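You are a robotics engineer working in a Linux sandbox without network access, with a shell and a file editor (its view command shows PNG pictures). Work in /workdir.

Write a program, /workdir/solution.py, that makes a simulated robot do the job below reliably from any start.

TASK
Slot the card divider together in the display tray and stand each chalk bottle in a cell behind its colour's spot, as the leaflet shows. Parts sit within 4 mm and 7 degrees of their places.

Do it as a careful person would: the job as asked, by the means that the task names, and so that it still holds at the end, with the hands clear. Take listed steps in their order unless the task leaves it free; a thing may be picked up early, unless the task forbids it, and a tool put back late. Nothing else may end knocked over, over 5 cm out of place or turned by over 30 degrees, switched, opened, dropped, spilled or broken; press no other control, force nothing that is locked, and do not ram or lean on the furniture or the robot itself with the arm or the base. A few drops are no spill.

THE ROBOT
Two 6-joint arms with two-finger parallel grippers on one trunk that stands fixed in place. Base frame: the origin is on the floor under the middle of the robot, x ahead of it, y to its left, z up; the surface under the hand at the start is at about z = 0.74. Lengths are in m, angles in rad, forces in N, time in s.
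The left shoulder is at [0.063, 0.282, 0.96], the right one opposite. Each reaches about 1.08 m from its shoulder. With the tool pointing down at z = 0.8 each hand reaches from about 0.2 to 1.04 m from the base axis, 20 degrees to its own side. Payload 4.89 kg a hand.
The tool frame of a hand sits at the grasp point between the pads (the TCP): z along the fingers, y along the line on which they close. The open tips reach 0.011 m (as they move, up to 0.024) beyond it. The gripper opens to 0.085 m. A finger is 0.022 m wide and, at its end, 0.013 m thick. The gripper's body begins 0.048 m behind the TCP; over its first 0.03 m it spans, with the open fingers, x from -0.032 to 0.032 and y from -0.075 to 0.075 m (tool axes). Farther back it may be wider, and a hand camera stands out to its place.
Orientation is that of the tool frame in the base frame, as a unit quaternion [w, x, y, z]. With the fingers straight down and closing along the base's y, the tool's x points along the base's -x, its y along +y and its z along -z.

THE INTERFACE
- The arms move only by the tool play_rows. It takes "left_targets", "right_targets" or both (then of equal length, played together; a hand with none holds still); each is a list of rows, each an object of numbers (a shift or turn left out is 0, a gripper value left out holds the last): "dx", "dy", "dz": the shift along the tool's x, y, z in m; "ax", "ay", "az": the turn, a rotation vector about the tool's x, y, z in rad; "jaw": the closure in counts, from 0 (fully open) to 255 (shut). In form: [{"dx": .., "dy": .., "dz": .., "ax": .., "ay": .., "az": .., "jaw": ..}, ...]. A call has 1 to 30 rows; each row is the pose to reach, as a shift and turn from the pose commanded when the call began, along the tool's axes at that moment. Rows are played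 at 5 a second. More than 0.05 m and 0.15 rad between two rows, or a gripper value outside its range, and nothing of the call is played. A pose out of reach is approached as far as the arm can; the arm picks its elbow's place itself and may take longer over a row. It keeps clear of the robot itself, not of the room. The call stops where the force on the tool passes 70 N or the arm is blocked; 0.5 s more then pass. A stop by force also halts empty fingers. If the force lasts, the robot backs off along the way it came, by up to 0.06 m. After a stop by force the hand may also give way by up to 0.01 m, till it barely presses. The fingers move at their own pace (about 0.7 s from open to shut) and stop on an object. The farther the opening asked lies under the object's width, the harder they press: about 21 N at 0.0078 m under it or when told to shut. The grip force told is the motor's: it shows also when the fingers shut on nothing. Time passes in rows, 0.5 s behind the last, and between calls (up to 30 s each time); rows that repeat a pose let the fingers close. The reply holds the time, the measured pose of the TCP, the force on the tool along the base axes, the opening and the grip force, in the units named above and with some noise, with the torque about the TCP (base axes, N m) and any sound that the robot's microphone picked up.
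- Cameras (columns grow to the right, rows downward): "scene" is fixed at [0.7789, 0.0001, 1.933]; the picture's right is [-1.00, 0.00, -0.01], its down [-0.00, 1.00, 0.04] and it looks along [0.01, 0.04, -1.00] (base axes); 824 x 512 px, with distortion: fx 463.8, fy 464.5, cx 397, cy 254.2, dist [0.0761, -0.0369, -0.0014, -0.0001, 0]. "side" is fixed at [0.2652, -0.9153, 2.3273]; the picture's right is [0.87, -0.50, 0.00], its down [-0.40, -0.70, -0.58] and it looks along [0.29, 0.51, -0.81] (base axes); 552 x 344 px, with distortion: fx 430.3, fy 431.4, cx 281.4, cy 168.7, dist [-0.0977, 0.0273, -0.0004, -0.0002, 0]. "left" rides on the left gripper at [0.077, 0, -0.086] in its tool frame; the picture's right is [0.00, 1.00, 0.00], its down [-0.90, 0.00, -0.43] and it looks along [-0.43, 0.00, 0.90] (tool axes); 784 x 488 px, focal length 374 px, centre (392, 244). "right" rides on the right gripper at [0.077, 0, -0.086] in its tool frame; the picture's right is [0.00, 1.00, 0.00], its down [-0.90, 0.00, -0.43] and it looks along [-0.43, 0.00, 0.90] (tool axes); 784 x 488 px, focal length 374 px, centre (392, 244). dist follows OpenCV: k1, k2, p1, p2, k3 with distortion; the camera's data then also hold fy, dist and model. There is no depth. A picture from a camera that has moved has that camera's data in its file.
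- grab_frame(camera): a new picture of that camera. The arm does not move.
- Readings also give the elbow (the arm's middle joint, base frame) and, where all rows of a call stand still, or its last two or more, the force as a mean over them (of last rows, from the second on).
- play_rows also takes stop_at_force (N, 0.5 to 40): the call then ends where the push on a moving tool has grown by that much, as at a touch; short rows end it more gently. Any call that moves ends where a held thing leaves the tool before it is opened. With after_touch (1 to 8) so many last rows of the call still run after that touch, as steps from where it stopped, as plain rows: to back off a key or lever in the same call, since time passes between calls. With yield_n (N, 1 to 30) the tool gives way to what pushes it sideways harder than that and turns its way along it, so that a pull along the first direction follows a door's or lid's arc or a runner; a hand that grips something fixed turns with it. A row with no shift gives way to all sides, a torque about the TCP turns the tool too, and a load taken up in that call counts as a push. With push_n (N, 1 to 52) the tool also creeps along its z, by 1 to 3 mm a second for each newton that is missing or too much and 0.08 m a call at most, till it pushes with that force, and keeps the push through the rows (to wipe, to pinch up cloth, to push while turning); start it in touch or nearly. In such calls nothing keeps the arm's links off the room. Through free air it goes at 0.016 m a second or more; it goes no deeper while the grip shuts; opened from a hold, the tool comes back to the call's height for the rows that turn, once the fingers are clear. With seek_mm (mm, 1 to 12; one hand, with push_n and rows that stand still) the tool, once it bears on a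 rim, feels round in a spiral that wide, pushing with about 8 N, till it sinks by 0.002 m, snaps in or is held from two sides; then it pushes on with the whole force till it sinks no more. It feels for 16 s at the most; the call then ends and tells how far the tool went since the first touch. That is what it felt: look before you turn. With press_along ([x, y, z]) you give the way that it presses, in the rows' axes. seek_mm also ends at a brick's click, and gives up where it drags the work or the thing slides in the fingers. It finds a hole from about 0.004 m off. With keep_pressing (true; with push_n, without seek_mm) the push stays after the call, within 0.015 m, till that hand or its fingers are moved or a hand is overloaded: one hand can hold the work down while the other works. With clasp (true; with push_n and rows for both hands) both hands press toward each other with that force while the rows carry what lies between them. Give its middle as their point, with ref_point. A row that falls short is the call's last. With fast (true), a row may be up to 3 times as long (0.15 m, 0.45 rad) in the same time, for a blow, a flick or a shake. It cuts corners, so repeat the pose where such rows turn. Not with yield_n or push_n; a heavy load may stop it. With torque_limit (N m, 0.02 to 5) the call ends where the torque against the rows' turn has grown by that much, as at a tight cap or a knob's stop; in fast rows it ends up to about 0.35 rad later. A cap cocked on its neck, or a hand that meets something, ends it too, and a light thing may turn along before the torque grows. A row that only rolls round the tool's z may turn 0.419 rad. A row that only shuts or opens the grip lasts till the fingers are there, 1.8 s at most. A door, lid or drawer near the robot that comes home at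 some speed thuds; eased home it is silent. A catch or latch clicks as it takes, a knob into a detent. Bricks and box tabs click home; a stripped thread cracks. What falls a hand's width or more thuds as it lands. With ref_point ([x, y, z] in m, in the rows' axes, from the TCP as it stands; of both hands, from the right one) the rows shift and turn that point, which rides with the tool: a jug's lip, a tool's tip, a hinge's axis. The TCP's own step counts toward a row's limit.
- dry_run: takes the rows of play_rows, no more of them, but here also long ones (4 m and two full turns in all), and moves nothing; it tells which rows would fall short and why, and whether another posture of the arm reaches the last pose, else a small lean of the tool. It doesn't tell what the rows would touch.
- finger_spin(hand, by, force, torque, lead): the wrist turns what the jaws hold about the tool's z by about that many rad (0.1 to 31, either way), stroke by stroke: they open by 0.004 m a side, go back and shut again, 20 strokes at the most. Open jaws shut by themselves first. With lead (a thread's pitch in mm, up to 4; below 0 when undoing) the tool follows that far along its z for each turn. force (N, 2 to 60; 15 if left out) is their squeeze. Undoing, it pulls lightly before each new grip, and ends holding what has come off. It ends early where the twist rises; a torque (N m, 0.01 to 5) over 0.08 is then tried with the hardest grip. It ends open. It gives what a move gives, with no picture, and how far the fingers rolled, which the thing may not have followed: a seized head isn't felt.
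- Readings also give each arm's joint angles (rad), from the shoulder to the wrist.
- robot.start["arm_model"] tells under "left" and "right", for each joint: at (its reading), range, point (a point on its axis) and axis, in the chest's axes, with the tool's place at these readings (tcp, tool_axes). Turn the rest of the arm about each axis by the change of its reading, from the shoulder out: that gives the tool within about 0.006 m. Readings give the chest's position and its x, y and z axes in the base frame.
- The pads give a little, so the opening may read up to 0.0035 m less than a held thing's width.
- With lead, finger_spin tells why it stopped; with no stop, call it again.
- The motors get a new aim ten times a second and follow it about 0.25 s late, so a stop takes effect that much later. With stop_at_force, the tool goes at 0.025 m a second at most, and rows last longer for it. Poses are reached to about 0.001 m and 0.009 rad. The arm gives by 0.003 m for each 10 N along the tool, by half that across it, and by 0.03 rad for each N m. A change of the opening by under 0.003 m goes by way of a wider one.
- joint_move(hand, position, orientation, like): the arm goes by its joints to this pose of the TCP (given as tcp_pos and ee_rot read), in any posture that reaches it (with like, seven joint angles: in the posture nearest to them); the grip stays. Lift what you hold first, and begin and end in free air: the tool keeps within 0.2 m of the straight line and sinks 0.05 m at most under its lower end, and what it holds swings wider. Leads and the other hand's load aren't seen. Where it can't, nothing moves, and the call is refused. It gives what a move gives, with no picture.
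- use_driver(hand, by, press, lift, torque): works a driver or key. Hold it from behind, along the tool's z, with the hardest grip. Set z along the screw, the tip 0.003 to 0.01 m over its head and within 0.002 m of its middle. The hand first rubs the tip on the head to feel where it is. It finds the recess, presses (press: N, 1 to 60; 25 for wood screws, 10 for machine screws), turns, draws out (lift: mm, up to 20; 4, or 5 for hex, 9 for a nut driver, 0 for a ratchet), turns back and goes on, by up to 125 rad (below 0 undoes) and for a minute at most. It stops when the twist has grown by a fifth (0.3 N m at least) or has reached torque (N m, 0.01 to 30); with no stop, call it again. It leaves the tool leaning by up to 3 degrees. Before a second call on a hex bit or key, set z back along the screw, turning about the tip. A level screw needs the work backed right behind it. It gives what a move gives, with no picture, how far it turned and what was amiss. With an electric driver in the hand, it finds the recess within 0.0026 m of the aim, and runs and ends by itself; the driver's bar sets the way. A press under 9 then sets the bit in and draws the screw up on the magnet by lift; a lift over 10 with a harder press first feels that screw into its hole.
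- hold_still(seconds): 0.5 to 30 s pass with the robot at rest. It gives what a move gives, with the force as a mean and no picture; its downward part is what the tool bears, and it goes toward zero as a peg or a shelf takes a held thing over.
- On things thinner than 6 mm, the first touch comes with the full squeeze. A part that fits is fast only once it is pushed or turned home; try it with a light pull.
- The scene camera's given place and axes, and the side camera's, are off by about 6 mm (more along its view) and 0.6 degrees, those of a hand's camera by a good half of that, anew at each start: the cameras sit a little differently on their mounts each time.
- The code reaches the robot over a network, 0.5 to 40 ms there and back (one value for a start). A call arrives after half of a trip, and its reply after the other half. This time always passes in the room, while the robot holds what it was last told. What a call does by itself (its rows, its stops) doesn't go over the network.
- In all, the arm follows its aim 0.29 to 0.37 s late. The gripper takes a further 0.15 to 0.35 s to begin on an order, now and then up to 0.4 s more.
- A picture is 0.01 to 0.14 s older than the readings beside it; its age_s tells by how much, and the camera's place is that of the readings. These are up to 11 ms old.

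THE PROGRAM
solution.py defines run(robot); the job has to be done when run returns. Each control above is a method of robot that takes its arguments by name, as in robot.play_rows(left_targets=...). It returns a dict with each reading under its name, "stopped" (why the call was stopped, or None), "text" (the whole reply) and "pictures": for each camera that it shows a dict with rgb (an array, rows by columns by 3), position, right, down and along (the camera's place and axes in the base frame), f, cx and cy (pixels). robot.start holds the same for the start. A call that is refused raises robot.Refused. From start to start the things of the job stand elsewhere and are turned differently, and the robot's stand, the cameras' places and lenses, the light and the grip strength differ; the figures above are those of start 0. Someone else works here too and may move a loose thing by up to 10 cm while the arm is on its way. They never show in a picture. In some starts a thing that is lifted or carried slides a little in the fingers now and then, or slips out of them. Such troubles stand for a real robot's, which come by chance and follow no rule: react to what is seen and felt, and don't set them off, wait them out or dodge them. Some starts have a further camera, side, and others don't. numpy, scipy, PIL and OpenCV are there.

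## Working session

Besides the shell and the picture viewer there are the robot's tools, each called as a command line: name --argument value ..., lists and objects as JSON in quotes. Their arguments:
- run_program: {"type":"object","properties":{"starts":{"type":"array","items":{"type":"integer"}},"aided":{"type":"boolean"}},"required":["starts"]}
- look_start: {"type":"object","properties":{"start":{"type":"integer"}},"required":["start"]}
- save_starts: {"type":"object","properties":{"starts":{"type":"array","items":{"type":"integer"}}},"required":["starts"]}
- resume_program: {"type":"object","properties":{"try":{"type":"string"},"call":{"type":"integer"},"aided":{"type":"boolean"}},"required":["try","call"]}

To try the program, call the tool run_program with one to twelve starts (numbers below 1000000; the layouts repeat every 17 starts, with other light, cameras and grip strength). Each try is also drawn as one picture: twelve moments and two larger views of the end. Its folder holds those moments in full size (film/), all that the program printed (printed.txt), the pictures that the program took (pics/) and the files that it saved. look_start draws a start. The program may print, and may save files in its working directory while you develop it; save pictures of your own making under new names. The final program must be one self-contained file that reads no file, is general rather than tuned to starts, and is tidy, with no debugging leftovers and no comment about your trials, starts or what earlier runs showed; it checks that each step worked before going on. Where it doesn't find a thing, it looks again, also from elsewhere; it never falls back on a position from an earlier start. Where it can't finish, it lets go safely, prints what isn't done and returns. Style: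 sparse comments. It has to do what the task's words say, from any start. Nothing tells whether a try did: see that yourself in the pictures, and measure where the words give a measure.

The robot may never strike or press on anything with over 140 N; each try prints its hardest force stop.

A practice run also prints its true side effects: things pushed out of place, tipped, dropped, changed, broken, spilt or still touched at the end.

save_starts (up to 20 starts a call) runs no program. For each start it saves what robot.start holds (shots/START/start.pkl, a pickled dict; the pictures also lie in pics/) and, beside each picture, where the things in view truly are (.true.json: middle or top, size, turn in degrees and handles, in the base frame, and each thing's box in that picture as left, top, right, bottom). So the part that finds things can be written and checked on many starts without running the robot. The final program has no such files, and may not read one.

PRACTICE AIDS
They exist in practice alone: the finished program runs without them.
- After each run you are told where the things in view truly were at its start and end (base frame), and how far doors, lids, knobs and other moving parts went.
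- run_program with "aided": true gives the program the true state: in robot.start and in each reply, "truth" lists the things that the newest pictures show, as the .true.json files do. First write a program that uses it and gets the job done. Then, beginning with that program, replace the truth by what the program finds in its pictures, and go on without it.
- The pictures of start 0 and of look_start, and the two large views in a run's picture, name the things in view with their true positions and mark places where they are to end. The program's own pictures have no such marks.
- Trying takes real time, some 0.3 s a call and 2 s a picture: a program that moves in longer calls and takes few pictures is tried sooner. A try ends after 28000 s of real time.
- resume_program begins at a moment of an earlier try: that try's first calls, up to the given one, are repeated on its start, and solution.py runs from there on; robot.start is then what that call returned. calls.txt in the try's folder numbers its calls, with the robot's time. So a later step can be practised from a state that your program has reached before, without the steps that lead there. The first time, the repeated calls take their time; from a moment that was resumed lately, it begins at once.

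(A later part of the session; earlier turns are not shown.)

```bash
cd /workdir; cat src/g_hand.py src/h_job.py
```

```text
class Trouble(Exception):
    """Something that stops the job."""


class Lost(Exception):
    """The held thing has left the fingers."""


class Hand:
    """One arm. Rows count from the commanded pose, which a Kalman filter tracks as the aim."""

    SCATTER = np.diag([0.0006] * 3 + [0.0025] * 3) ** 2

    def __init__(self, robot, side, readings):
        self.robot, self.side, self.readings = robot, side, readings
        self.sign = 1 if side == "left" else -1
        self.shoulder = np.array([0.06, 0.42 * self.sign, 0.96])
        self.mount, self.skews = None, []
        self.holding, self.source = False, None
        self.reset_aim()

    @property
    def tcp(self):
        return np.array(self.readings[self.side + "_tcp_pos"], float)

    @property
    def axes(self):
        return Rotation.from_quat(np.roll(self.readings[self.side + "_ee_rot"], -1)).as_matrix()

    @property
    def width(self):
        return self.readings[self.side + "_grip_width"]

    def bearing(self, p):
        """The heading of the arm's plane when its wrist is over p."""
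        v = p - self.shoulder
        return heading(v) + self.sign * np.degrees(np.arcsin(min(1.0, 0.134 / np.hypot(v[0], v[1]))))

    def slack(self, tcp, axes):
        """How much farther the arm could stretch in this pose; -1 where its wrist can't turn so."""
        wrist = tcp - 0.242 * axes[:, 2]
        out = flat(self.bearing(wrist))
        link = np.cross(axes[:, 2], np.cross(UP, out))
        if np.linalg.norm(link) < 0.5 or -axes[:, 0] @ unit(link) < np.cos(np.radians(168)):
            return -1.0
        v = wrist - 0.1 * unit(link) - self.shoulder
        return 0.816 - np.hypot(v @ out, v[2])

    def drawn_in(self, tcp, axes):
        for _ in range(40):
            if -1 < self.slack(tcp, axes) < 0.006:
                tcp = tcp - 0.004 * flat(self.bearing(tcp))
        return tcp

    def reset_aim(self):
        self.aim, self.aim_axes, self.doubt = self.tcp, self.axes, self.SCATTER.copy()

    def _shift_aim(self, tcp, axes):
        shift, angle = tcp - self.aim, np.linalg.norm(rotvec(axes @ self.aim_axes.T))
        carry = np.eye(6)
        carry[:3, 3:] = np.cross(np.eye(3), shift).T
        way = np.linalg.norm(shift) + 0.2 * angle
        self.doubt = carry @ self.doubt @ carry.T + np.diag([0.001 * way] * 3 + [0.002 * way] * 3) ** 2
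        self.aim, self.aim_axes = tcp, axes

    def _correct_aim(self):
        gain = self.doubt @ np.linalg.inv(self.doubt + self.SCATTER)
        change = gain @ np.concatenate([self.tcp - self.aim, rotvec(self.axes @ self.aim_axes.T)])
        self.aim, self.aim_axes = self.aim + change[:3], rot(change[3:]) @ self.aim_axes
        self.doubt = self.doubt - gain @ self.doubt

    def _play(self, poses, jaw=None, touch=None):
        """Plays up to 30 poses; tells whether they were played out without a touch."""
        rows = []
        for tcp, axes in poses:
            values = np.concatenate([(tcp - self.aim) @ self.aim_axes, rotvec(self.aim_axes.T @ axes)])
            rows.append(dict(zip(("dx", "dy", "dz", "ax", "ay", "az"), values.tolist())))
            if jaw is not None:
                rows[-1]["jaw"] = float(np.clip(255 * (1 - jaw / 0.0855), 0, 255))
        options = {} if touch is None else {"stop_at_force": touch}
        reply = self.robot.play_rows(**{self.side + "_targets": rows}, **options)
        self.readings.update(reply)
        stopped = reply["stopped"] or ""
        touched = "as much as was asked" in stopped
        if touched:
            way = unit(poses[-1][0] - self.aim)
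            self._shift_aim(self.aim + way * ((self.tcp - self.aim) @ way), self.aim_axes)
            self.doubt[:3, :3] += np.outer(way, way) * 0.001 ** 2
        elif stopped or ("out of reach" in reply["text"] and np.linalg.norm(self.tcp - poses[-1][0]) > 0.003):
            self.reset_aim()
        else:
            self._shift_aim(*poses[-1])
        if self.holding and ("left the tool" in stopped or self.width < 0.001):
            self.holding = False
            raise Lost
        if stopped and not touched and "left the tool" not in stopped:
            raise Trouble(f"the {self.side} arm was stopped: {stopped}")
        return not stopped

    def go(self, tcp, axes=None, jaw=None, step=0.03, rest=2, touch=None):
        """Moves along a line; with touch (N), tells whether it got there without meeting anything."""
        start, axes = self.aim, self.aim_axes if axes is None else axes
        ends = [tool_angles(self.aim_axes), tool_angles(axes)]
        for angles, p in zip(ends, (start, tcp)):
            angles[0] = self.bearing(p) + wrap(angles[0] - self.bearing(p))
        length = max(np.linalg.norm(tcp - start) / step, np.abs(ends[1] - ends[0]).sum() / 7.5, 0.5)
        if touch is None:
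            shares = np.linspace(0, 1, int(np.ceil(1.5 * length)) + 1)[1:-1]
            shares = shares ** 2 * (3 - 2 * shares)
        else:
            shares = np.linspace(0, 1, int(np.ceil(length)) + 1)[1:-1]
        poses = [(start + s * (tcp - start), tool(*(ends[0] + s * (ends[1] - ends[0])))) for s in shares]
        poses = [(self.drawn_in(*pose), pose[1]) for pose in poses] + [(tcp, axes)] * (1 + rest)
        for first in range(0, len(poses), 30):
            if not self._play(poses[first:first + 30], jaw, touch):
                return False
        if rest and length > 1 and np.linalg.norm(self.readings[self.side + "_force"]) < 3:
            self._correct_aim()
        return True

    def travel(self, tcp, axes, jaw=None, level=0.92):
        """Goes up to the level, across and down."""
        if self.aim[2] < level - 0.005:
            self.go(self.drawn_in(at_height(self.aim, level), self.aim_axes), rest=0)
        if tcp[2] < level - 0.005:
            self.go(self.drawn_in(at_height(tcp, level), axes), axes, jaw, rest=0)
        self.go(tcp, axes, jaw)

    def rise(self, by, step=0.02):
        self.go(self.drawn_in(self.aim + by * UP, self.aim_axes), step=step, rest=0)

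    def park(self):
        self.travel(np.array([0.62, 0.45 * self.sign, 1.04]), tool(), level=0.98)

    def settle(self, tcp, direction):
        """Trims the pose along a direction; small turns find a finer step than the joints' own."""
        axes = self.aim_axes
        for tilt in (0, 1, -1, 2, -2, 0):
            miss = (tcp - self.tcp) @ direction
            if abs(miss) < 0.0004:
                break
            self.go(self.aim + 0.7 * miss * direction, rot(0.002 * tilt * direction) @ axes, rest=1)

    def set_jaw(self, width):
        self.holding = False
        self._play([(self.aim, self.aim_axes)] * 2, width)

    def grip(self, least, most):
        """Shuts the fingers and tells whether they hold something of such a width."""
        self.set_jaw(0.0)
        self.holding, self.source = least < self.width < most, (self.aim, self.aim_axes)
        return self.holding

    def release(self, width):
        """Eases the squeeze first, so that the thing isn't flicked aside."""
        if self.width > 0.01:
            self.set_jaw(self.width - 0.002)
        self.set_jaw(width)

    def put_back(self):
        """Sets the held thing down where it was taken."""
        tcp, axes = self.source
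        self.travel(tcp + 0.04 * UP, axes, level=CARRY)
        self.go(tcp - 0.004 * UP, step=0.004, touch=4)
        self.release(self.width + 0.014)
        self.rise(0.07)

    def look(self):
        # The camera's given axes are finer than the tool's reading, but are skewed against it.
        picture = self.robot.grab_frame(camera=self.side)["pictures"][self.side]
        axes = camera_axes(picture).T @ LENS_AXES
        self.skews.append(rotvec(self.axes @ axes.T))
        return View(picture, self.tcp, rot(np.mean(self.skews, axis=0)) @ axes, self.width, self.mount)

    def look_at(self, target, distance, yaw=0.0, lean=0.0):
        """A view with the target clear of the fingers; the tool leans outwards where the arm is too short."""
        for extra in range(0, 49, 6):
            axes = rot(np.cross(flat(self.bearing(target)), UP) * np.radians(extra)) @ tool(yaw, lean)
            tcp = target - axes @ (LENS + distance * np.array([-0.25, 0.0, 0.968]))
            if self.slack(tcp, axes) > 0.015:
                break
        self.travel(self.drawn_in(at_height(tcp, max(tcp[2], 0.885)), axes), axes, 0.085)
        return self.look()


class Job:
    def __init__(self, robot):
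        readings = dict(robot.start)
        self.left, self.right = Hand(robot, "left", readings), Hand(robot, "right", readings)
        self.tray = self.spots = self.block = None
        self.grooves, self.divider, self.slotted = [0, 1, 2, 3], {}, []
        self.bottles, self.cells, self.vacated = [], {}, []

    def do(self):
        self.left.park()
        self.measure_tray()
        self.set_long_strip()
        for slot in (1, 0, -1):
            self.set_short_strip(slot)
        self.true_up_divider()
        self.left.park()
        for row in (0, 1):
            self.fill_row(row)
        self.check_cells()

    def undone(self):
        strips = [f"{4 - len(self.slotted)} of the 4 strips"] if len(self.slotted) < 4 else []
        return strips + ([f"{8 - len(self.cells)} of the 8 bottles"] if len(self.cells) < 8 else [])

    def clear_hands(self):
        for hand in (self.left, self.right):
            try:
                if hand.holding and np.linalg.norm(hand.aim - hand.source[0]) > 0.01:
                    hand.put_back()
                elif hand.holding or hand.aim[2] < 0.88:
                    hand.release(min(hand.width + 0.014, 0.085))
                hand.park()
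            except (Trouble, Lost, hand.robot.Refused):
                print(f"The {hand.side} hand could not be taken clear.")

    def feel_down(self, hand, tcp, enough, nudges, force=5):
        """Lowers the tool to tcp, and tries beside it (mm) while it meets something more than enough above."""
        for nudge in nudges:
            goal = tcp + self.tray.axes @ [*nudge, 0] / 1000
            if np.any(nudge):
                hand.go(at_height(goal, hand.aim[2] + 0.004), step=0.003, rest=1)
            if hand.go(goal, step=0.004, touch=force) or hand.tcp[2] < tcp[2] + enough:
                return True
        return False

    # The tray

    def measure_tray(self):
        for target in ((0.8, -0.1), (0.8, 0.08), (0.8, -0.28), (0.95, -0.05), (0.65, -0.05)):
            tray = find_tray(self.right.look_at(np.array([*target, RIM]), 0.34))
            if tray:
                break
        else:
            raise Trouble("the tray was not found")
        groups = []
        for hand in (self.right, self.left):
            views = []
            for extra in (0.0, 0.04):
                poses = ((0, 12, 0.22, 0.08), (0, 12, 0.22, -0.08), (70 * hand.sign, -10, 0.26, 0),
                         (-60 * hand.sign, -10, 0.26, 0), (-115 * hand.sign, -15, 0.26, 0))
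                views += [hand.look_at(tray.point(0, aside), distance + extra, yaw, lean)
                          for yaw, lean, distance, aside in poses]
                fitted = calibrate(tray, [views])
                if fitted:
                    break
            else:
                raise Trouble(f"the {hand.side} camera could not be matched to the tray")
            tray = fitted
            groups.append(views)
            hand.park()
        self.tray = calibrate(tray, groups) or tray
        self.right.mount, self.left.mount = (views[0].mount for views in groups)
        self.spots = read_spots(self.tray, sum(groups, []))
        if not self.spots:
            self.spots = read_spots(self.tray, [self.left.look_at(self.tray.point(-0.055, 0, -0.03), 0.24, 0, 35)])
        if not self.spots:
            raise Trouble("the colour spots could not be read")

    # The divider

    def seat(self, slot):
        """The place of the short strip in a slot (1, 0, -1 from the left), or of the long strip (None)."""
        top = self.tray.point(0, (slot or 0) * PITCH, STRIP_HEIGHT - TRAY_DEPTH)
        return Strip(LONG, *top, self.tray.yaw - 90) if slot is None else Strip(SHORT, *top, self.tray.yaw)

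    def search_block(self):
        for target in ((0.82, 0.3), (0.8, 0.48), (0.9, 0.15), (0.7, 0.2), (0.97, 0.4)):
            self.block = find_block(self.left.look_at(np.array([*target, TABLE]), 0.42), self.grooves, self.tray)
            if self.block:
                return
        raise Trouble("the block with the strips was not found")

    def block_unmoved(self, view, leeway):
        before, self.block = self.block, find_block(view, self.grooves, self.tray, self.block)
        return self.block and np.abs(self.block.corners() - before.corners()).max() < leeway

    def strip_grasp(self, strip, seat, leans):
        """The tool's angles that suit both the strip's place in the block and its seat."""
        def cost(angles):
            axes, later = tool(*angles), tool(seat.yaw, angles[1])
            tcp = tcp_for(strip.point(0, 0, -STRIP_BITE), axes)
            slack = min(self.left.slack(tcp, axes), self.left.slack(tcp + 0.08 * UP, axes),
                        self.left.slack(tcp_for(seat.top + 0.08 * UP, later), later))
            return angles[1] + 3 * abs(angles[2]) + 20000 * max(0.0, 0.014 - slack)

        return min(itertools.product((strip.yaw, strip.yaw + 180), leans, (0, -3, 3, -6, 6, -9, 9)), key=cost)

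    def take_strip(self, seat, leans):
        """Lifts the next strip from the block; gives the tool's pose that would put it in its seat."""
        hand, groove = self.left, self.grooves[0]
        for _ in range(6):
            if not self.block:
                self.search_block()
            face = hand.look_at(self.block.strip(groove).top, 0.15 if groove else 0.19, self.block.yaw, 5)
            if not self.block_unmoved(face, 0.02):
                continue
            usual = self.block.strip(groove)
            strip = fit_strip(usual, [face], [0.006, 0.006, 0.001, 2, 1], (26, 14, 8, 4, 3))
            if not strip:
                self.block = None
                continue
            # A strip that leans in its groove is gripped over the groove, so that the fingers right it.
            aside = (strip.top - usual.top) @ usual.axes[:, 1]
            yaw, lean, roll = self.strip_grasp(strip, seat, leans)
            axes = tool(yaw, lean, roll)
            tcp = tcp_for(strip.point(0, np.clip(aside, -0.0015, 0.0015) - aside, -STRIP_BITE), axes)
            hand.travel(hand.drawn_in(tcp + 0.06 * UP, axes), axes, 0.032)
            edge_on = hand.look()
            if not self.block_unmoved(edge_on, 0.006):
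                continue
            strip = fit_strip(strip, [face, edge_on], [0.002, 0.002, 0.001, 1, 2], (6, 4, 3)) or strip
            if hand.go(tcp, step=0.006, touch=5):
                offset = (strip.top - hand.tcp) @ hand.axes * [1, 0, 1]
                later = tool(seat.yaw, tool_angles(hand.axes)[1] - strip.pitch * np.cos(np.radians(yaw - strip.yaw)))
< truncated lines 322-347 >
...    left.source = left.aim, left.aim_axes
        # It can't stand alone, so the right hand holds it until a short strip crosses it.
        axes = tool(self.tray.yaw + 90)
        tcp = tcp_for(seat.point(0.085, 0, -0.01), axes)
        right.travel(tcp + 0.07 * UP, axes, 0.022)
        if not right.go(tcp, step=0.006, touch=5):
            raise Trouble("the long strip is not where it was set down")
        right.settle(tcp, self.tray.axes[:, 0])
        right.set_jaw(0.007)
        left.set_jaw(0.016)
        if not right.grip(0.0012, 0.006):
            raise Trouble("the right hand missed the long strip")
        left.rise(0.06)
        self.slotted.append(None)

    def see_divider(self, slots, views):
        """The strips of these slots as they stand; None for one that doesn't show."""
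        def clear_of_hand(points):
            return np.linalg.norm(points - self.right.tcp, axis=1) > 0.04

        for slot in slots:
            self.divider[slot] = fit_strip(self.divider.get(slot) or self.seat(slot), views,
                                           [0.002, 0.003, 0.0005 * len(views) ** 2, 3, 0.5], (16, 8, 4, 3), clear_of_hand)
        return [self.divider[slot] for slot in slots]

    def set_short_strip(self, slot):
        left, right, seat = self.left, self.right, self.seat(slot)
        for yaw, aside in ((0, 0.03), (-25, 0.05), (20, 0.06)):
            long, = self.see_divider([None], [left.look_at(seat.point(0, aside), 0.17, yaw, 5)])
            if long:
                break
        else:
            raise Trouble("the long strip doesn't stand in the tray")
        shift = np.clip((long.point(-slot * PITCH) - seat.top) @ self.tray.axes, -0.002, 0.002)
        seat = Strip(SHORT, *(seat.top + self.tray.axes @ (shift * [0.5, 1, 0])), seat.yaw)

        def lower(tcp):
            nudges = [(0, 0), (1.5, 0), (-1.5, 0), (0, 1.5), (0, -1.5), (3, 0), (-3, 0), (4.5, 0), (-4.5, 0)]
            if not self.feel_down(left, tcp + 0.048 * UP, 0.002, nudges):
                return False
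            if right.holding:
                right.set_jaw(0.006)
            return self.feel_down(left, at_height(left.aim, tcp[2] + 0.024), 0.003, nudges[:7], 7)

        self.carry_strip(seat, (0, 10, 15, 20, 25, 30), lower)
        left.set_jaw(0.012)
        left.rise(0.03)
        if not self.press(seat.top):
            raise Trouble("a short strip would not go down in its slot")
        self.slotted.append(slot)
        if slot == 1:
            right.set_jaw(0.018)
            right.rise(0.06)
            right.park()

    def press(self, point):
        """Pushes the divider down there with the shut fingertips; tells whether it is flush."""
        hand = self.left
        hand.set_jaw(0.0)
        tcp = point - tip_reach(0) * hand.aim_axes[:, 2] + 0.011 * abs(hand.aim_axes[2, 0]) * UP
        hand.go(at_height(tcp, hand.aim[2]), rest=0)
        for force in (5, 10, 18):
            hand.go(tcp - 0.006 * UP, step=0.003, touch=force)
            flush = hand.tcp[2] < tcp[2] + 0.0015
            hand.rise(0.06 if flush else 0.004)
            if flush:
                return True
        return False

    def true_up_divider(self):
        """Measures the divider; pinches a strip that stands askew into line and presses one that stands high."""
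        hand, slots, middle = self.left, [None, 1, 0, -1], self.seat(None).top
        for attempt in range(4):
            views = [hand.look_at(middle, 0.22, 10 * attempt, 5), hand.look_at(middle, 0.24, -60, -5)]
            strips = self.see_divider(slots, views)
            if not all(strips):
                continue
            faults = []
            for seat, strip in zip(map(self.seat, slots), strips):
                for along in (0.024 - seat.length / 2, seat.length / 2 - 0.024):
                    _, aside, high = (strip.point(along) - seat.point(along)) @ seat.axes
                    if abs(aside) > 0.0028 or high > 0.0025 or abs(wrap(strip.yaw - seat.yaw)) > 4:
                        faults.append((seat, along, high))
            if not faults:
                return
            for seat, along, high in faults:
                point = seat.point(along, 0, -0.002)
                axes = next((a for a in (tool(seat.yaw, lean) for lean in (0, 10, 20))
                             if hand.slack(point + 0.07 * UP, a) > 0.012), tool(seat.yaw, 30))
                hand.travel(tcp_for(point, axes) + 0.06 * UP, axes, 0.02)
                if hand.go(tcp_for(point, axes), step=0.005, touch=5):
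                    hand.set_jaw(0.0)
                    hand.set_jaw(0.012)
                hand.rise(0.04)
                if high > 0.0025:
                    self.press(seat.point(along))
        raise Trouble("the divider doesn't sit true in the tray")

    # The bottles

    def survey_bottles(self, wide=False):
        targets = [(0.72, -0.22), (0.72, -0.48), (0.93, -0.48), (0.93, -0.22)]
        if wide:
            targets += [(0.85, 0.0), (0.62, -0.05), (0.6, -0.35), (0.75, -0.68), (1.02, -0.35)]
        views = [self.right.look_at(np.array([x, y, TABLE + 0.07]), 0.38, 0, 30 * max(0.0, x - 0.72)) for x, y in targets]
        self.bottles = [bottle for paint in COLOURS for bottle in find_bottles(views, paint, self.tray)]

    def strain(self, point, axes, width, bottle, lift):
        """A cost for gripping the point so: for being near the end of the reach and for crowding other things."""
        hand, tcp = self.right, tcp_for(point, axes)
        slack = min(hand.slack(tcp, axes), hand.slack(tcp + lift * UP, axes) + 0.005)
        points = hand_points(tcp, axes, width)
        over_tray = np.all(np.abs(self.tray.local(points)[:, :2]) < TRAY_HALF + 0.012, axis=1)
        room = [(points[:, 2] - np.where(over_tray, self.seat(None).top[2], TABLE - 0.006)).min()]
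        room += [other.distance(points) for other in self.bottles + list(self.cells.values()) if other is not bottle]
        return 8000 * max(0.0, 0.015 - slack) + 3000 * max(0.0, 0.01 - min(room))

    def best_turn(self, point, lean, width, bottle, lift, swings=range(-90, 91, 15)):
        """The least strain at this lean, and the tool's axes for it."""
        options = [(swing, tool(self.right.bearing(point) + swing, lean)) for swing in swings]
        return min(((0.1 * abs(swing) + self.strain(point, axes, width, bottle, lift), axes) for swing, axes in options),
                   key=lambda option: option[0])

    def cap_grasp(self, bottle, foot):
        """The tool's axes for taking the bottle by its cap and for standing it on foot."""
        plans = [(lean, self.best_turn(bottle.point(CAP_BITE), lean, 0.048, bottle, 0.14),
                  self.best_turn(foot + CAP_BITE * UP, lean, 0.038, bottle, 0.12))
                 for lean in (0, 10, 15, 20, 25, 30, 35, 40)]
        _, taking, setting = min(plans, key=lambda plan: plan[0] + plan[1][0] + plan[2][0])
        return taking[1], setting[1]

    def take_bottle(self, bottle, foot):
        """Grips the bottle if it is still about there; gives the tool's pose that would stand it on foot."""
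        hand = self.right
        for _ in range(3):
            axes, later = self.cap_grasp(bottle, foot)
            hand.travel(hand.drawn_in(tcp_for(bottle.point(CAP_BITE), axes) + 0.06 * UP, axes), axes, 0.085, 0.93)
            if self.tray.covers(bottle.foot):
                break
            view = hand.look()
            seen = refit_bottle(bottle, [view])
            if min(seen.shares([view]), default=0) < 0.85:
                return None
            moved, bottle.foot = np.linalg.norm(seen.foot - bottle.foot), seen.foot
            if moved < 0.01:
                break
        tcp = tcp_for(bottle.point(CAP_BITE), axes)
        hand.go(tcp + 0.045 * UP, jaw=0.04 if self.tray.covers(bottle.foot) else 0.048)
        if hand.go(tcp, step=0.006, touch=4):
            offset = (bottle.foot - hand.tcp) @ hand.axes * [1, 0, 1]
            if hand.grip(0.022, 0.031):
                return foot - later @ offset, later
        hand.set_jaw(0.044)
        return None

    def cell_floor(self, row, column):
        """The middle of a cell between the walls and the strips as they stand."""
        middle = self.tray.cell(row, column)
        for slot in (None, 2 - column, 1 - column):
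            if slot in self.divider:
                strip, seat = self.divider[slot], self.seat(slot)
                along, across = (middle - seat.top) @ seat.axes[:, 0], seat.axes[:, 1]
                middle = middle + 0.4 * ((strip.point(along) - seat.point(along)) @ across) * across
        return middle

    def inspect_cell(self, cell, views):
        """Notes the bottle that stands in the cell, if any; tells whether it stands in the middle."""
        middle = self.tray.cell(*cell)
        self.cells.pop(cell, None)
        bottle = bottle_in_cell(Bottle(self.spots[cell[1]], middle), views)
        if bottle and np.linalg.norm(bottle.foot - middle) < 0.012:
            self.cells[cell] = bottle
        return cell in self.cells and np.linalg.norm(bottle.foot - middle) < 0.0028

    def stand_in_cell(self, bottle, cell):
        """One try at it, from the table or from elsewhere in the cell; tells whether it stands in the middle."""
        hand, foot = self.right, self.cell_floor(*cell)
        try:
            pose = self.take_bottle(bottle, foot)
            if not pose:
                self.bottles = []
                return False
            tcp, axes = pose
            if bottle in self.bottles:
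                hand.rise(CARRY - hand.aim[2], 0.025)
                hand.go(hand.drawn_in(at_height(tcp, CARRY), axes), axes)
                hand.go(tcp + 0.1 * UP)
            else:
                hand.go(tcp + 0.005 * UP, axes, step=0.002)
            nudges = [(0, 0)] + [r * flat(yaw)[:2] for r in (2.5, 5) for yaw in (0, 180, 90, 270)]
            if not self.feel_down(hand, tcp - 0.005 * UP, 0.035, nudges, 4):
                hand.put_back()
                return False
            hand.release(0.038)
            hand.rise(0.045)
            hand.go(hand.drawn_in(tcp + 0.075 * UP, axes), jaw=0.06)
            if bottle in self.bottles:
                self.bottles.remove(bottle)
                self.vacated.append(bottle.foot)
            if self.inspect_cell(cell, [hand.look()]) or cell in self.cells:
                return np.linalg.norm(self.cells[cell].foot - self.tray.cell(*cell)) < 0.0028
        except Lost:
            self.vacated.append(at_height(bottle.foot, TABLE))
        self.bottles = []
        return self.inspect_cell(cell, [hand.look_at(foot + 0.1 * UP, 0.18)])

    def fill_row(self, row):
        """Standing bottles go first, which leaves more room for righting a fallen one."""
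        todo, surveys = [(row, column) for column in range(4)], 0
        for _ in range(24):
            options = [(cell, self.cells[cell]) for cell in todo if cell in self.cells]
            options = options or [(cell, b) for cell in todo for b in self.bottles if b.paint == self.spots[cell[1]]]
            if options:
                cell, bottle = min(options, key=lambda o: (not o[1].standing, o[1].foot[0]))
                surveys = 0
                if not bottle.standing:
                    self.right_bottle(bottle)
                elif self.stand_in_cell(bottle, cell):
                    todo.remove(cell)
            elif surveys < 3:
                self.survey_bottles(wide=surveys > 0)
                surveys += 1
            else:
                raise Trouble(f"no {self.spots[todo[0][1]]} bottle was found")
            if not todo:
                return
        raise Trouble("a bottle could not be brought to its cell")

    def right_bottle(self, bottle):
        """Stands a fallen bottle up on a free place, or first lays it there so that the arm can."""
        hand = self.right
        self.bottles.remove(bottle)
        views = [hand.look_at(bottle.point(0.055), 0.24, hand.bearing(bottle.foot) + swing) for swing in (0, -30)]
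        bottle = refit_bottle(bottle, views)
        if min(bottle.shares(views), default=0) < 0.8:
            self.bottles = []
            return
        point, yaw = bottle.point(BODY_BITE), heading(bottle.axis)
        plans = []
        for tilt, side, roll in itertools.product((55, 50, 45, 40, 20, 0, -15), (1, -1), range(-30, 31, 10)):
            axes = rot(np.radians(roll) * bottle.axis) @ tool(yaw + 90 - 90 * side, -side * tilt)
            cost = self.strain(point, axes, 0.064, bottle, 0.1) + 0.4 * abs(roll) + (55 - tilt) / 3 + 25 * (tilt < 40)
            plans.append((cost, tilt, side, axes))
        cost, tilt, side, axes = min(plans, key=lambda plan: plan[0])
        if cost > 120:
            raise Trouble(f"a fallen {bottle.paint} bottle is out of reach")
        upright, lean = tilt >= 40, side * (90 - tilt) if tilt >= 40 else -side * tilt
        places = []
        for place in self.vacated + [at_height(point, TABLE)]:
            goal = place + (BODY_BITE if upright else BODY) * UP
            strain, later = self.best_turn(goal, lean, 0.064, bottle, 0.1,
                                           range(-150, 151, 15) if upright else [-45 - 90 * side])
            crowd = min([np.linalg.norm(place - b.point(0.05)) for b in self.bottles + list(self.cells.values())] + [0.16])
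            places.append((strain + 1000 * (0.16 - crowd) + 200 * np.linalg.norm(place[:2] - (0.74, -0.36)), goal, later))
        _, goal, later = min(places, key=lambda option: option[0])
        tcp = tcp_for(point, axes)
        hand.travel(hand.drawn_in(tcp + 0.08 * UP, axes), axes, 0.064, 0.96)
        try:
            if hand.go(tcp, step=0.005, touch=4) and hand.grip(0.038, 0.05):
                hand.travel(tcp_for(goal, later) + 0.03 * UP, later, level=0.95)
                hand.go(tcp_for(goal, later) - 0.008 * UP, step=0.003, touch=3)
            hand.release(0.066)
            hand.go(hand.aim - 0.05 * hand.aim_axes[:, 2] + 0.02 * UP, step=0.015, rest=0)
        except Lost:
            pass
        self.bottles = []

    def check_cells(self):
        hand = self.right
        for column in range(4):
            target = (self.tray.cell(0, column) + self.tray.cell(1, column)) / 2 + 0.1 * UP
            view = hand.look_at(target, 0.17, 0, -10)
            for cell in ((0, column), (1, column)):
                if not self.inspect_cell(cell, [view]):
                    if not any(cell in self.cells and self.stand_in_cell(self.cells[cell], cell) for _ in range(2)):
                        raise Trouble(f"a {self.spots[column]} bottle doesn't stand in the middle of its cell")


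def run(robot):
    job = Job(robot)
    try:
        job.do()
        print("The divider is built and all bottles stand in their cells.")
    except (Trouble, Lost, robot.Refused) as trouble:
        print(f"Not finished: {trouble}. Still to place: {' and '.join(job.undone()) or 'nothing'}.")
    job.clear_hands()
```

```bash
cd /workdir; sed -n 128,170p src/h_job.py; cat src/c_tray.py src/d_strips.py src/e_bottles.py
```

```text
            tcp = tcp_for(strip.point(0, np.clip(aside, -0.0015, 0.0015) - aside, -STRIP_BITE), axes)
            hand.travel(hand.drawn_in(tcp + 0.06 * UP, axes), axes, 0.032)
            edge_on = hand.look()
            if not self.block_unmoved(edge_on, 0.006):
                continue
            strip = fit_strip(strip, [face, edge_on], [0.002, 0.002, 0.001, 1, 2], (6, 4, 3)) or strip
            if hand.go(tcp, step=0.006, touch=5):
                offset = (strip.top - hand.tcp) @ hand.axes * [1, 0, 1]
                later = tool(seat.yaw, tool_angles(hand.axes)[1] - strip.pitch * np.cos(np.radians(yaw - strip.yaw)))
                if hand.grip(0.0012, 0.006):
                    hand.rise(0.085)
                    return seat.top - later @ offset, later
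            hand.set_jaw(0.03)
        raise Trouble("no strip could be taken from the block")

    def carry_strip(self, seat, leans, lower):
        """Takes a strip to its seat and lowers it there, beginning anew if it slips away or jams."""
        for _ in range(4):
            try:
                tcp, axes = self.take_strip(seat, leans)
                self.left.travel(tcp + self.tray.axes @ [0, 0.07, 0.09], axes, level=0.915)
                self.left.go(tcp + 0.082 * UP)
                if lower(tcp):
                    self.grooves.pop(0)
                    return
                self.left.put_back()
            except Lost:
                self.left.rise(0.04)
        raise Trouble("a strip could not be brought to its place")

    def set_long_strip(self):
        left, right, seat = self.left, self.right, self.seat(None)
        nudges = [(0, y) for y in (0, 2, -2, 4, -4, 6, -6)]
        self.carry_strip(seat, (20, 25, 30), lambda tcp: self.feel_down(left, tcp - 0.004 * UP, 0.028, nudges, 4))
        left.source = left.aim, left.aim_axes
        # It can't stand alone, so the right hand holds it until a short strip crosses it.
        axes = tool(self.tray.yaw + 90)
        tcp = tcp_for(seat.point(0.085, 0, -0.01), axes)
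        right.travel(tcp + 0.07 * UP, axes, 0.022)
        if not right.go(tcp, step=0.006, touch=5):
            raise Trouble("the long strip is not where it was set down")
        right.settle(tcp, self.tray.axes[:, 0])
        right.set_jaw(0.007)
class Tray:
    """Its frame lies in the middle of the rim, x from the spots' wall to the back and y to the left."""

    def __init__(self, x, y, z=RIM, yaw=0.0):
        self.values = np.array([x, y, z, yaw], float)
        self.middle, self.yaw, self.axes = self.values[:3], yaw, turn(yaw)
        self.floor = z - TRAY_DEPTH

    def point(self, x, y, z=0.0):
        return self.middle + self.axes @ [x, y, z]

    def local(self, points):
        return (np.asarray(points) - self.middle) @ self.axes

    def corners(self, z=0.0, grow=0.0):
        x, y = TRAY_HALF + grow
        return np.array([self.point(i * x, j * y, z) for i, j in ((1, 1), (1, -1), (-1, -1), (-1, 1))])

    def covers(self, p, grow=0.0):
        return bool(np.all(np.abs(self.local(p)[:2]) < TRAY_HALF + grow))

    def cell(self, row, column):
        return self.point((0.5 - row) * PITCH, (1.5 - column) * PITCH, -TRAY_DEPTH)

    def within(self, view, points, z, margin):
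        """Whether the lines of sight to the points cross the tray's inside at height z."""
        rays = points - view.place
        crossing = view.place + rays * (z - view.place[2]) / np.minimum(rays[:, 2:], -1e-6)
        return np.all(np.abs(self.local(crossing)[:, :2]) < TRAY_HALF - margin, axis=1)

    def edges(self, view, rough=False):
        """The floor's and the rim's edges; if rough, only those that bound the dark floor in the picture."""
        top, bottom, outer = self.corners(), self.corners(-TRAY_DEPTH), self.corners(0, WALL)
        found = []
        for i in range(4):
            count = 24 if i % 2 == 0 else 48
            floor, tangents = line(bottom[i], bottom[i - 1], count, 0.08)
            rim, _ = line(top[i], top[i - 1], count)
            channel = "shade" if rough else "light"
            found += [Edge(view, floor, tangents, floor + 0.01 * UP, channel, self.within(view, floor, RIM, 0.003)),
                      Edge(view, rim, tangents, outer[i], channel, self.within(view, rim, self.floor, 0.003) | (not rough))]
        return found


def find_tray(view):
    """The tray by its brown floor, seen through the opening, inside a white rim."""
    best, found = 0.6, None
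    for patch, points in view.blobs("brown", 0.003, RIM - TRAY_DEPTH):
        patch, free = patch[::2, ::2], view.free[::2, ::2]

        def score(x):
            tray = Tray(x[0], x[1], RIM, x[2])
            floor = view.render([tray.corners(-TRAY_DEPTH)], 2) & view.render([tray.corners()], 2)
            return overlap(floor & free, patch)

        middle = np.median(points, axis=0)
        start = max(([middle[0], middle[1], yaw] for yaw in range(-75, 90, 15)), key=score)
        value, x = climb(score, start, [0.01, 0.01, 6])
        if value > best and view.sees(Tray(x[0], x[1], RIM, x[2]).corners()).sum() >= 3:
            spread = [0.01, 0.01, 0.004, 3]
            x, _, _ = fit_edges(lambda t: Tray(*t).edges(view, True), [x[0], x[1], RIM, x[2]], spread, (10, 5))
            x, _, agreeing = fit_edges(lambda t: Tray(*t).edges(view), x, spread, (3, 2))
            if agreeing > 0.7:
                best, found = value, Tray(*x)
    return found


def calibrate(tray, groups):
    """Fits the tray and, for each group of views, the mount of the camera that took them."""
    def model(x, rough=False):
        edges = []
        for k, views in enumerate(groups):
            for view in views:
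                view.set_mount(x[4 + 6 * k:10 + 6 * k])
                edges += Tray(*x[:4]).edges(view, rough)
        return edges

    x = np.concatenate([at_height(tray.middle, RIM), [tray.yaw]] + [views[0].mount for views in groups])
    spread = [0.01, 0.01, 0.0002, 2] + ([0.004] * 3 + [0.008] * 3) * len(groups)
    x, _, _ = fit_edges(lambda at: model(at, True), x, spread, (24, 14, 8, 4))
    x, _, agreeing = fit_edges(model, x, spread, (4, 2.5, 2))
    model(x)
    return Tray(*x[:4]) if agreeing > 0.8 else None


def read_spots(tray, views):
    """The colours of the spots on the front wall from left to right, or None."""
    spots = []
    for column in range(4):
        patch = np.array([tray.point(-TRAY_HALF[0] - WALL, (1.5 - column) * PITCH + y, z)
                          for y in np.linspace(-0.008, 0.008, 9) for z in np.linspace(-0.05, -0.008, 22)])
        counts = {paint: sum(np.sum(view.sample(view.mask(paint), view.pixel(patch)) * view.sees(patch))
                             for view in views if tray.local(view.place)[0] < -0.08) for paint in COLOURS}
        spots.append(max(counts, key=counts.get) if max(counts.values()) > 20 else None)
    return spots if set(spots) == set(COLOURS) else None


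class Strip:
    """Its frame lies in the middle of the top edge, x along that edge and z up."""

    def __init__(self, length, x, y, z, yaw, pitch=0.0):
        self.length, self.values = length, np.array([x, y, z, yaw, pitch], float)
        self.top, self.yaw, self.pitch = self.values[:3], yaw, pitch
        self.axes = turn(yaw) @ rot([0, -np.radians(pitch), 0])

    def point(self, x, y=0.0, z=0.0):
        return self.top + self.axes @ [x, y, z]

    def corners(self):
        return self.top + box([-self.length / 2, -CARD / 2, -STRIP_HEIGHT], [self.length / 2, CARD / 2, 0]) @ self.axes.T

    def edges(self, view, usable=lambda points: True):
        half = self.length / 2
        points, tangents = line(self.point(0.004 - half), self.point(half - 0.004), round(self.length * 1000) - 7, 0)
        found = [Crest(view, points, tangents, points + CARD * self.axes[:, 1], "light", usable(points))]
        ahead, aside, _ = (view.place - self.top) @ self.axes
        for end in (-half, half):
            face = np.sign(aside) * np.sign(half - ahead * np.sign(end)) * CARD / 2
            points, tangents = line(self.point(end, face, -0.004), self.point(end, face, -0.018), 12, 0)
            found.append(Edge(view, points, tangents, self.point(0, face, -0.01), "brown",
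                              usable(points) & (abs(aside) > 0.03)))
        return found


def fit_strip(strip, views, spread, reaches, usable=lambda points: True):
    """The strip where the views show it, or None; spread is along, across, up, yaw and pitch."""
    def moved(x):
        return Strip(strip.length, *(strip.top + turn(strip.yaw) @ x[:3]), *(strip.values[3:] + x[3:]))

    x, errors, agreeing = fit_edges(lambda at: [e for view in views for e in moved(at).edges(view, usable)],
                                    np.zeros(5), spread, reaches)
    found = moved(x)
    found.errors, found.agreeing = errors, agreeing
    return found if agreeing > 0.5 else None


class Block:
    """The grooved block; its yaw points from the short strips to the long one."""

    def __init__(self, x, y, yaw):
        self.values = np.array([x, y, yaw], float)
        self.foot, self.yaw = np.array([x, y, TABLE]), yaw

    def corners(self):
        return self.foot + box(-BLOCK * [0.5, 0.5, 0], BLOCK * [0.5, 0.5, 1]) @ turn(self.yaw).T

    def strip(self, groove):
        top = self.foot + GROOVES[groove] * flat(self.yaw) + (GROOVE_FLOOR + STRIP_HEIGHT) * UP
        return Strip(SHORT if groove else LONG, *top, self.yaw - 90)

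    def match(self, view, patch, grooves, shrink):
        shape = view.render([self.corners()] + [self.strip(k).corners() for k in grooves], shrink)
        return overlap(shape & view.free[::shrink, ::shrink], patch[::shrink, ::shrink])


def find_block(view, grooves, tray, known=None):
    """The block with strips in the given grooves, by its outline."""
    best, found = 0.8, None
    for patch, points in view.blobs("brown", 0.008, TABLE + BLOCK[2], bridge=5):
        middle = np.median(points, axis=0)
        if tray.covers(middle, 0.02):
            continue
        yaws = range(0, 360, 20) if known is None else known.yaw + np.arange(-60, 61, 20)
        starts = [(*middle[:2], yaw) for yaw in yaws] + ([] if known is None else [known.values])
        rough = [climb(lambda x: Block(*x).match(view, patch, grooves, 4), start, [0.02, 0.02, 10], 1) for start in starts]
        for _, start in sorted(rough, key=lambda result: -result[0])[:3]:
            value, x = climb(lambda x: Block(*x).match(view, patch, grooves, 2), start, [0.006, 0.006, 3])
            if value > best and view.sees(Block(*x).corners()).sum() >= 4:
                best, found = value, Block(*x)
                found.value = value
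    return found


class Bottle:
    """Known by the middle of its foot and the direction of its axis."""

    def __init__(self, paint, foot, axis=UP):
        self.paint, self.foot, self.axis = paint, np.array(foot, float), unit(np.array(axis, float))
        self.standing = self.axis[2] > 0.9

    def point(self, height):
        return self.foot + height * self.axis

    def near(self, other):
        return np.linalg.norm(self.point(0.06) - other.point(0.06)) < 0.03

    def distance(self, points):
        height = (points - self.foot) @ self.axis
        radial = np.linalg.norm(points - self.foot - height[:, None] * self.axis, axis=1)
        return min(np.hypot(np.maximum(radial - radius, 0), np.maximum(np.maximum(height - top, -height), 0)).min()
                   for top, radius in ((0.078, BODY), CAP[1]))

    def rings(self, profile):
        first = unit(np.cross(self.axis, [1.0, 0, 0] if self.standing else UP))
        circle = CIRCLE @ [first, np.cross(self.axis, first)]
        return np.vstack([self.point(height) + radius * circle for height, radius in profile])

    def painted(self):
        return [self.rings(profile) for profile in (CAP, SHOULDER) + (() if self.standing else (HEEL,))]

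    def votes(self, view):
        """The picture's votes within the outline of the coloured parts."""
        bodies = self.painted()
        pixels = np.clip(view.pixel(np.vstack(bodies)), 0, np.array(view.shape[::-1]) - 1).astype(int)
        (left, top), (right, bottom) = pixels.min(axis=0), pixels.max(axis=0) + 1
        return view.votes(self.paint)[top:bottom, left:right][view.render(bodies, window=(left, top, right, bottom))]

    def edges(self, view):
        """The far arcs of an upright bottle's cap and shoulder, which show above the divider."""
        away = heading(self.foot - view.place)
        outward = np.array([flat(away + angle) for angle in range(-100, 101, 8)])
        return [Edge(view, self.point(height) + radius * outward, np.cross(outward, UP), self.point(height), self.paint)
                for height, radius in (CAP[1], SHOULDER[1])]

    def shares(self, views):
        """For each view that shows most of the bottle, how well it agrees: 1 at best."""
        found = [self.votes(view) for view in views if view.sees(np.vstack(self.painted())).mean() > 0.6]
        return [votes.sum() / np.abs(votes).sum() for votes in found if np.abs(votes).sum() > 0.4 * len(votes) > 0]


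def fit_bottle(make, steps, views, halvings=3):
    """The best of the bottles make(parameters), starting from zero."""
    return make(climb(lambda x: sum(make(x).votes(view).sum() for view in views), np.zeros(len(steps)), steps, halvings)[1])


def refit_bottle(bottle, views, step=0.004, halvings=4):
    """The bottle near where it was, standing or lying as before."""
    def make(x):
        spin = turn(x[2] if len(x) > 2 else 0)
        return Bottle(bottle.paint, bottle.point(0.06) + [x[0], x[1], 0] - 0.06 * spin @ bottle.axis, spin @ bottle.axis)

    steps = [step, step] if bottle.standing else [step, step, 2000 * step]
    return fit_bottle(make, steps, views, halvings)


def bottle_in_cell(bottle, views):
    """The bottle as it stands in the tray near there, or None."""
    rough = refit_bottle(bottle, views, 0.002, 1)
    if min(rough.shares(views), default=0) < 0.35 or not rough.near(bottle):
        return None
    x, errors, _ = fit_edges(lambda at: [e for view in views for e in Bottle(bottle.paint, at).edges(view)],
                             rough.foot, [0.003, 0.003, 0.0001], (6, 4, 2))
    return Bottle(bottle.paint, x) if errors.max() < 0.001 else None


def find_bottles(views, paint, tray):
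    """The bottles of a colour on the table on which two or more views agree."""
    found, tried = [], []
    for view in views:
        room = cv2.distanceTransform(view.mask(paint).astype(np.uint8), cv2.DIST_L2, 3)
        peaks = np.argwhere((room > 6) & (room == cv2.dilate(room, np.ones((21, 21), np.uint8))))[:, ::-1]
        for peak in peaks:
            high, low = view.on_level(peak, TABLE + 0.07), view.on_level(peak, TABLE + BODY)
            if tray.covers(high, 0.02) or not 0.4 < high[0] < 1.25 or abs(high[1]) > 0.9:
                continue
            if any(np.linalg.norm(high - p) < 0.005 for p in tried) or any(covers(b, view, peak) for b in found):
                continue
            tried.append(high)
            lying = [Bottle(paint, low - 0.065 * flat(yaw), flat(yaw)) for yaw in range(0, 360, 20)]
            guesses = Bottle(paint, at_height(high, TABLE)), max(lying, key=lambda b: b.votes(view).sum())
            for guess in guesses:
                bottle = refit_bottle(guess, [view], 0.008, 1)
                if min(bottle.shares([view]), default=0) < 0.6:
                    continue
                bottle = refit_bottle(bottle, views, 0.004, 2)
                shares = bottle.shares(views)
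                if len(shares) > 1 and min(shares) > 0.75 and not any(bottle.near(other) for other in found):
                    found.append(bottle)
                    break
    return found


def covers(bottle, view, pixel):
    return view.render([bottle.rings(HEEL + SHOULDER), bottle.rings(CAP)])[pixel[1], pixel[0]]
```

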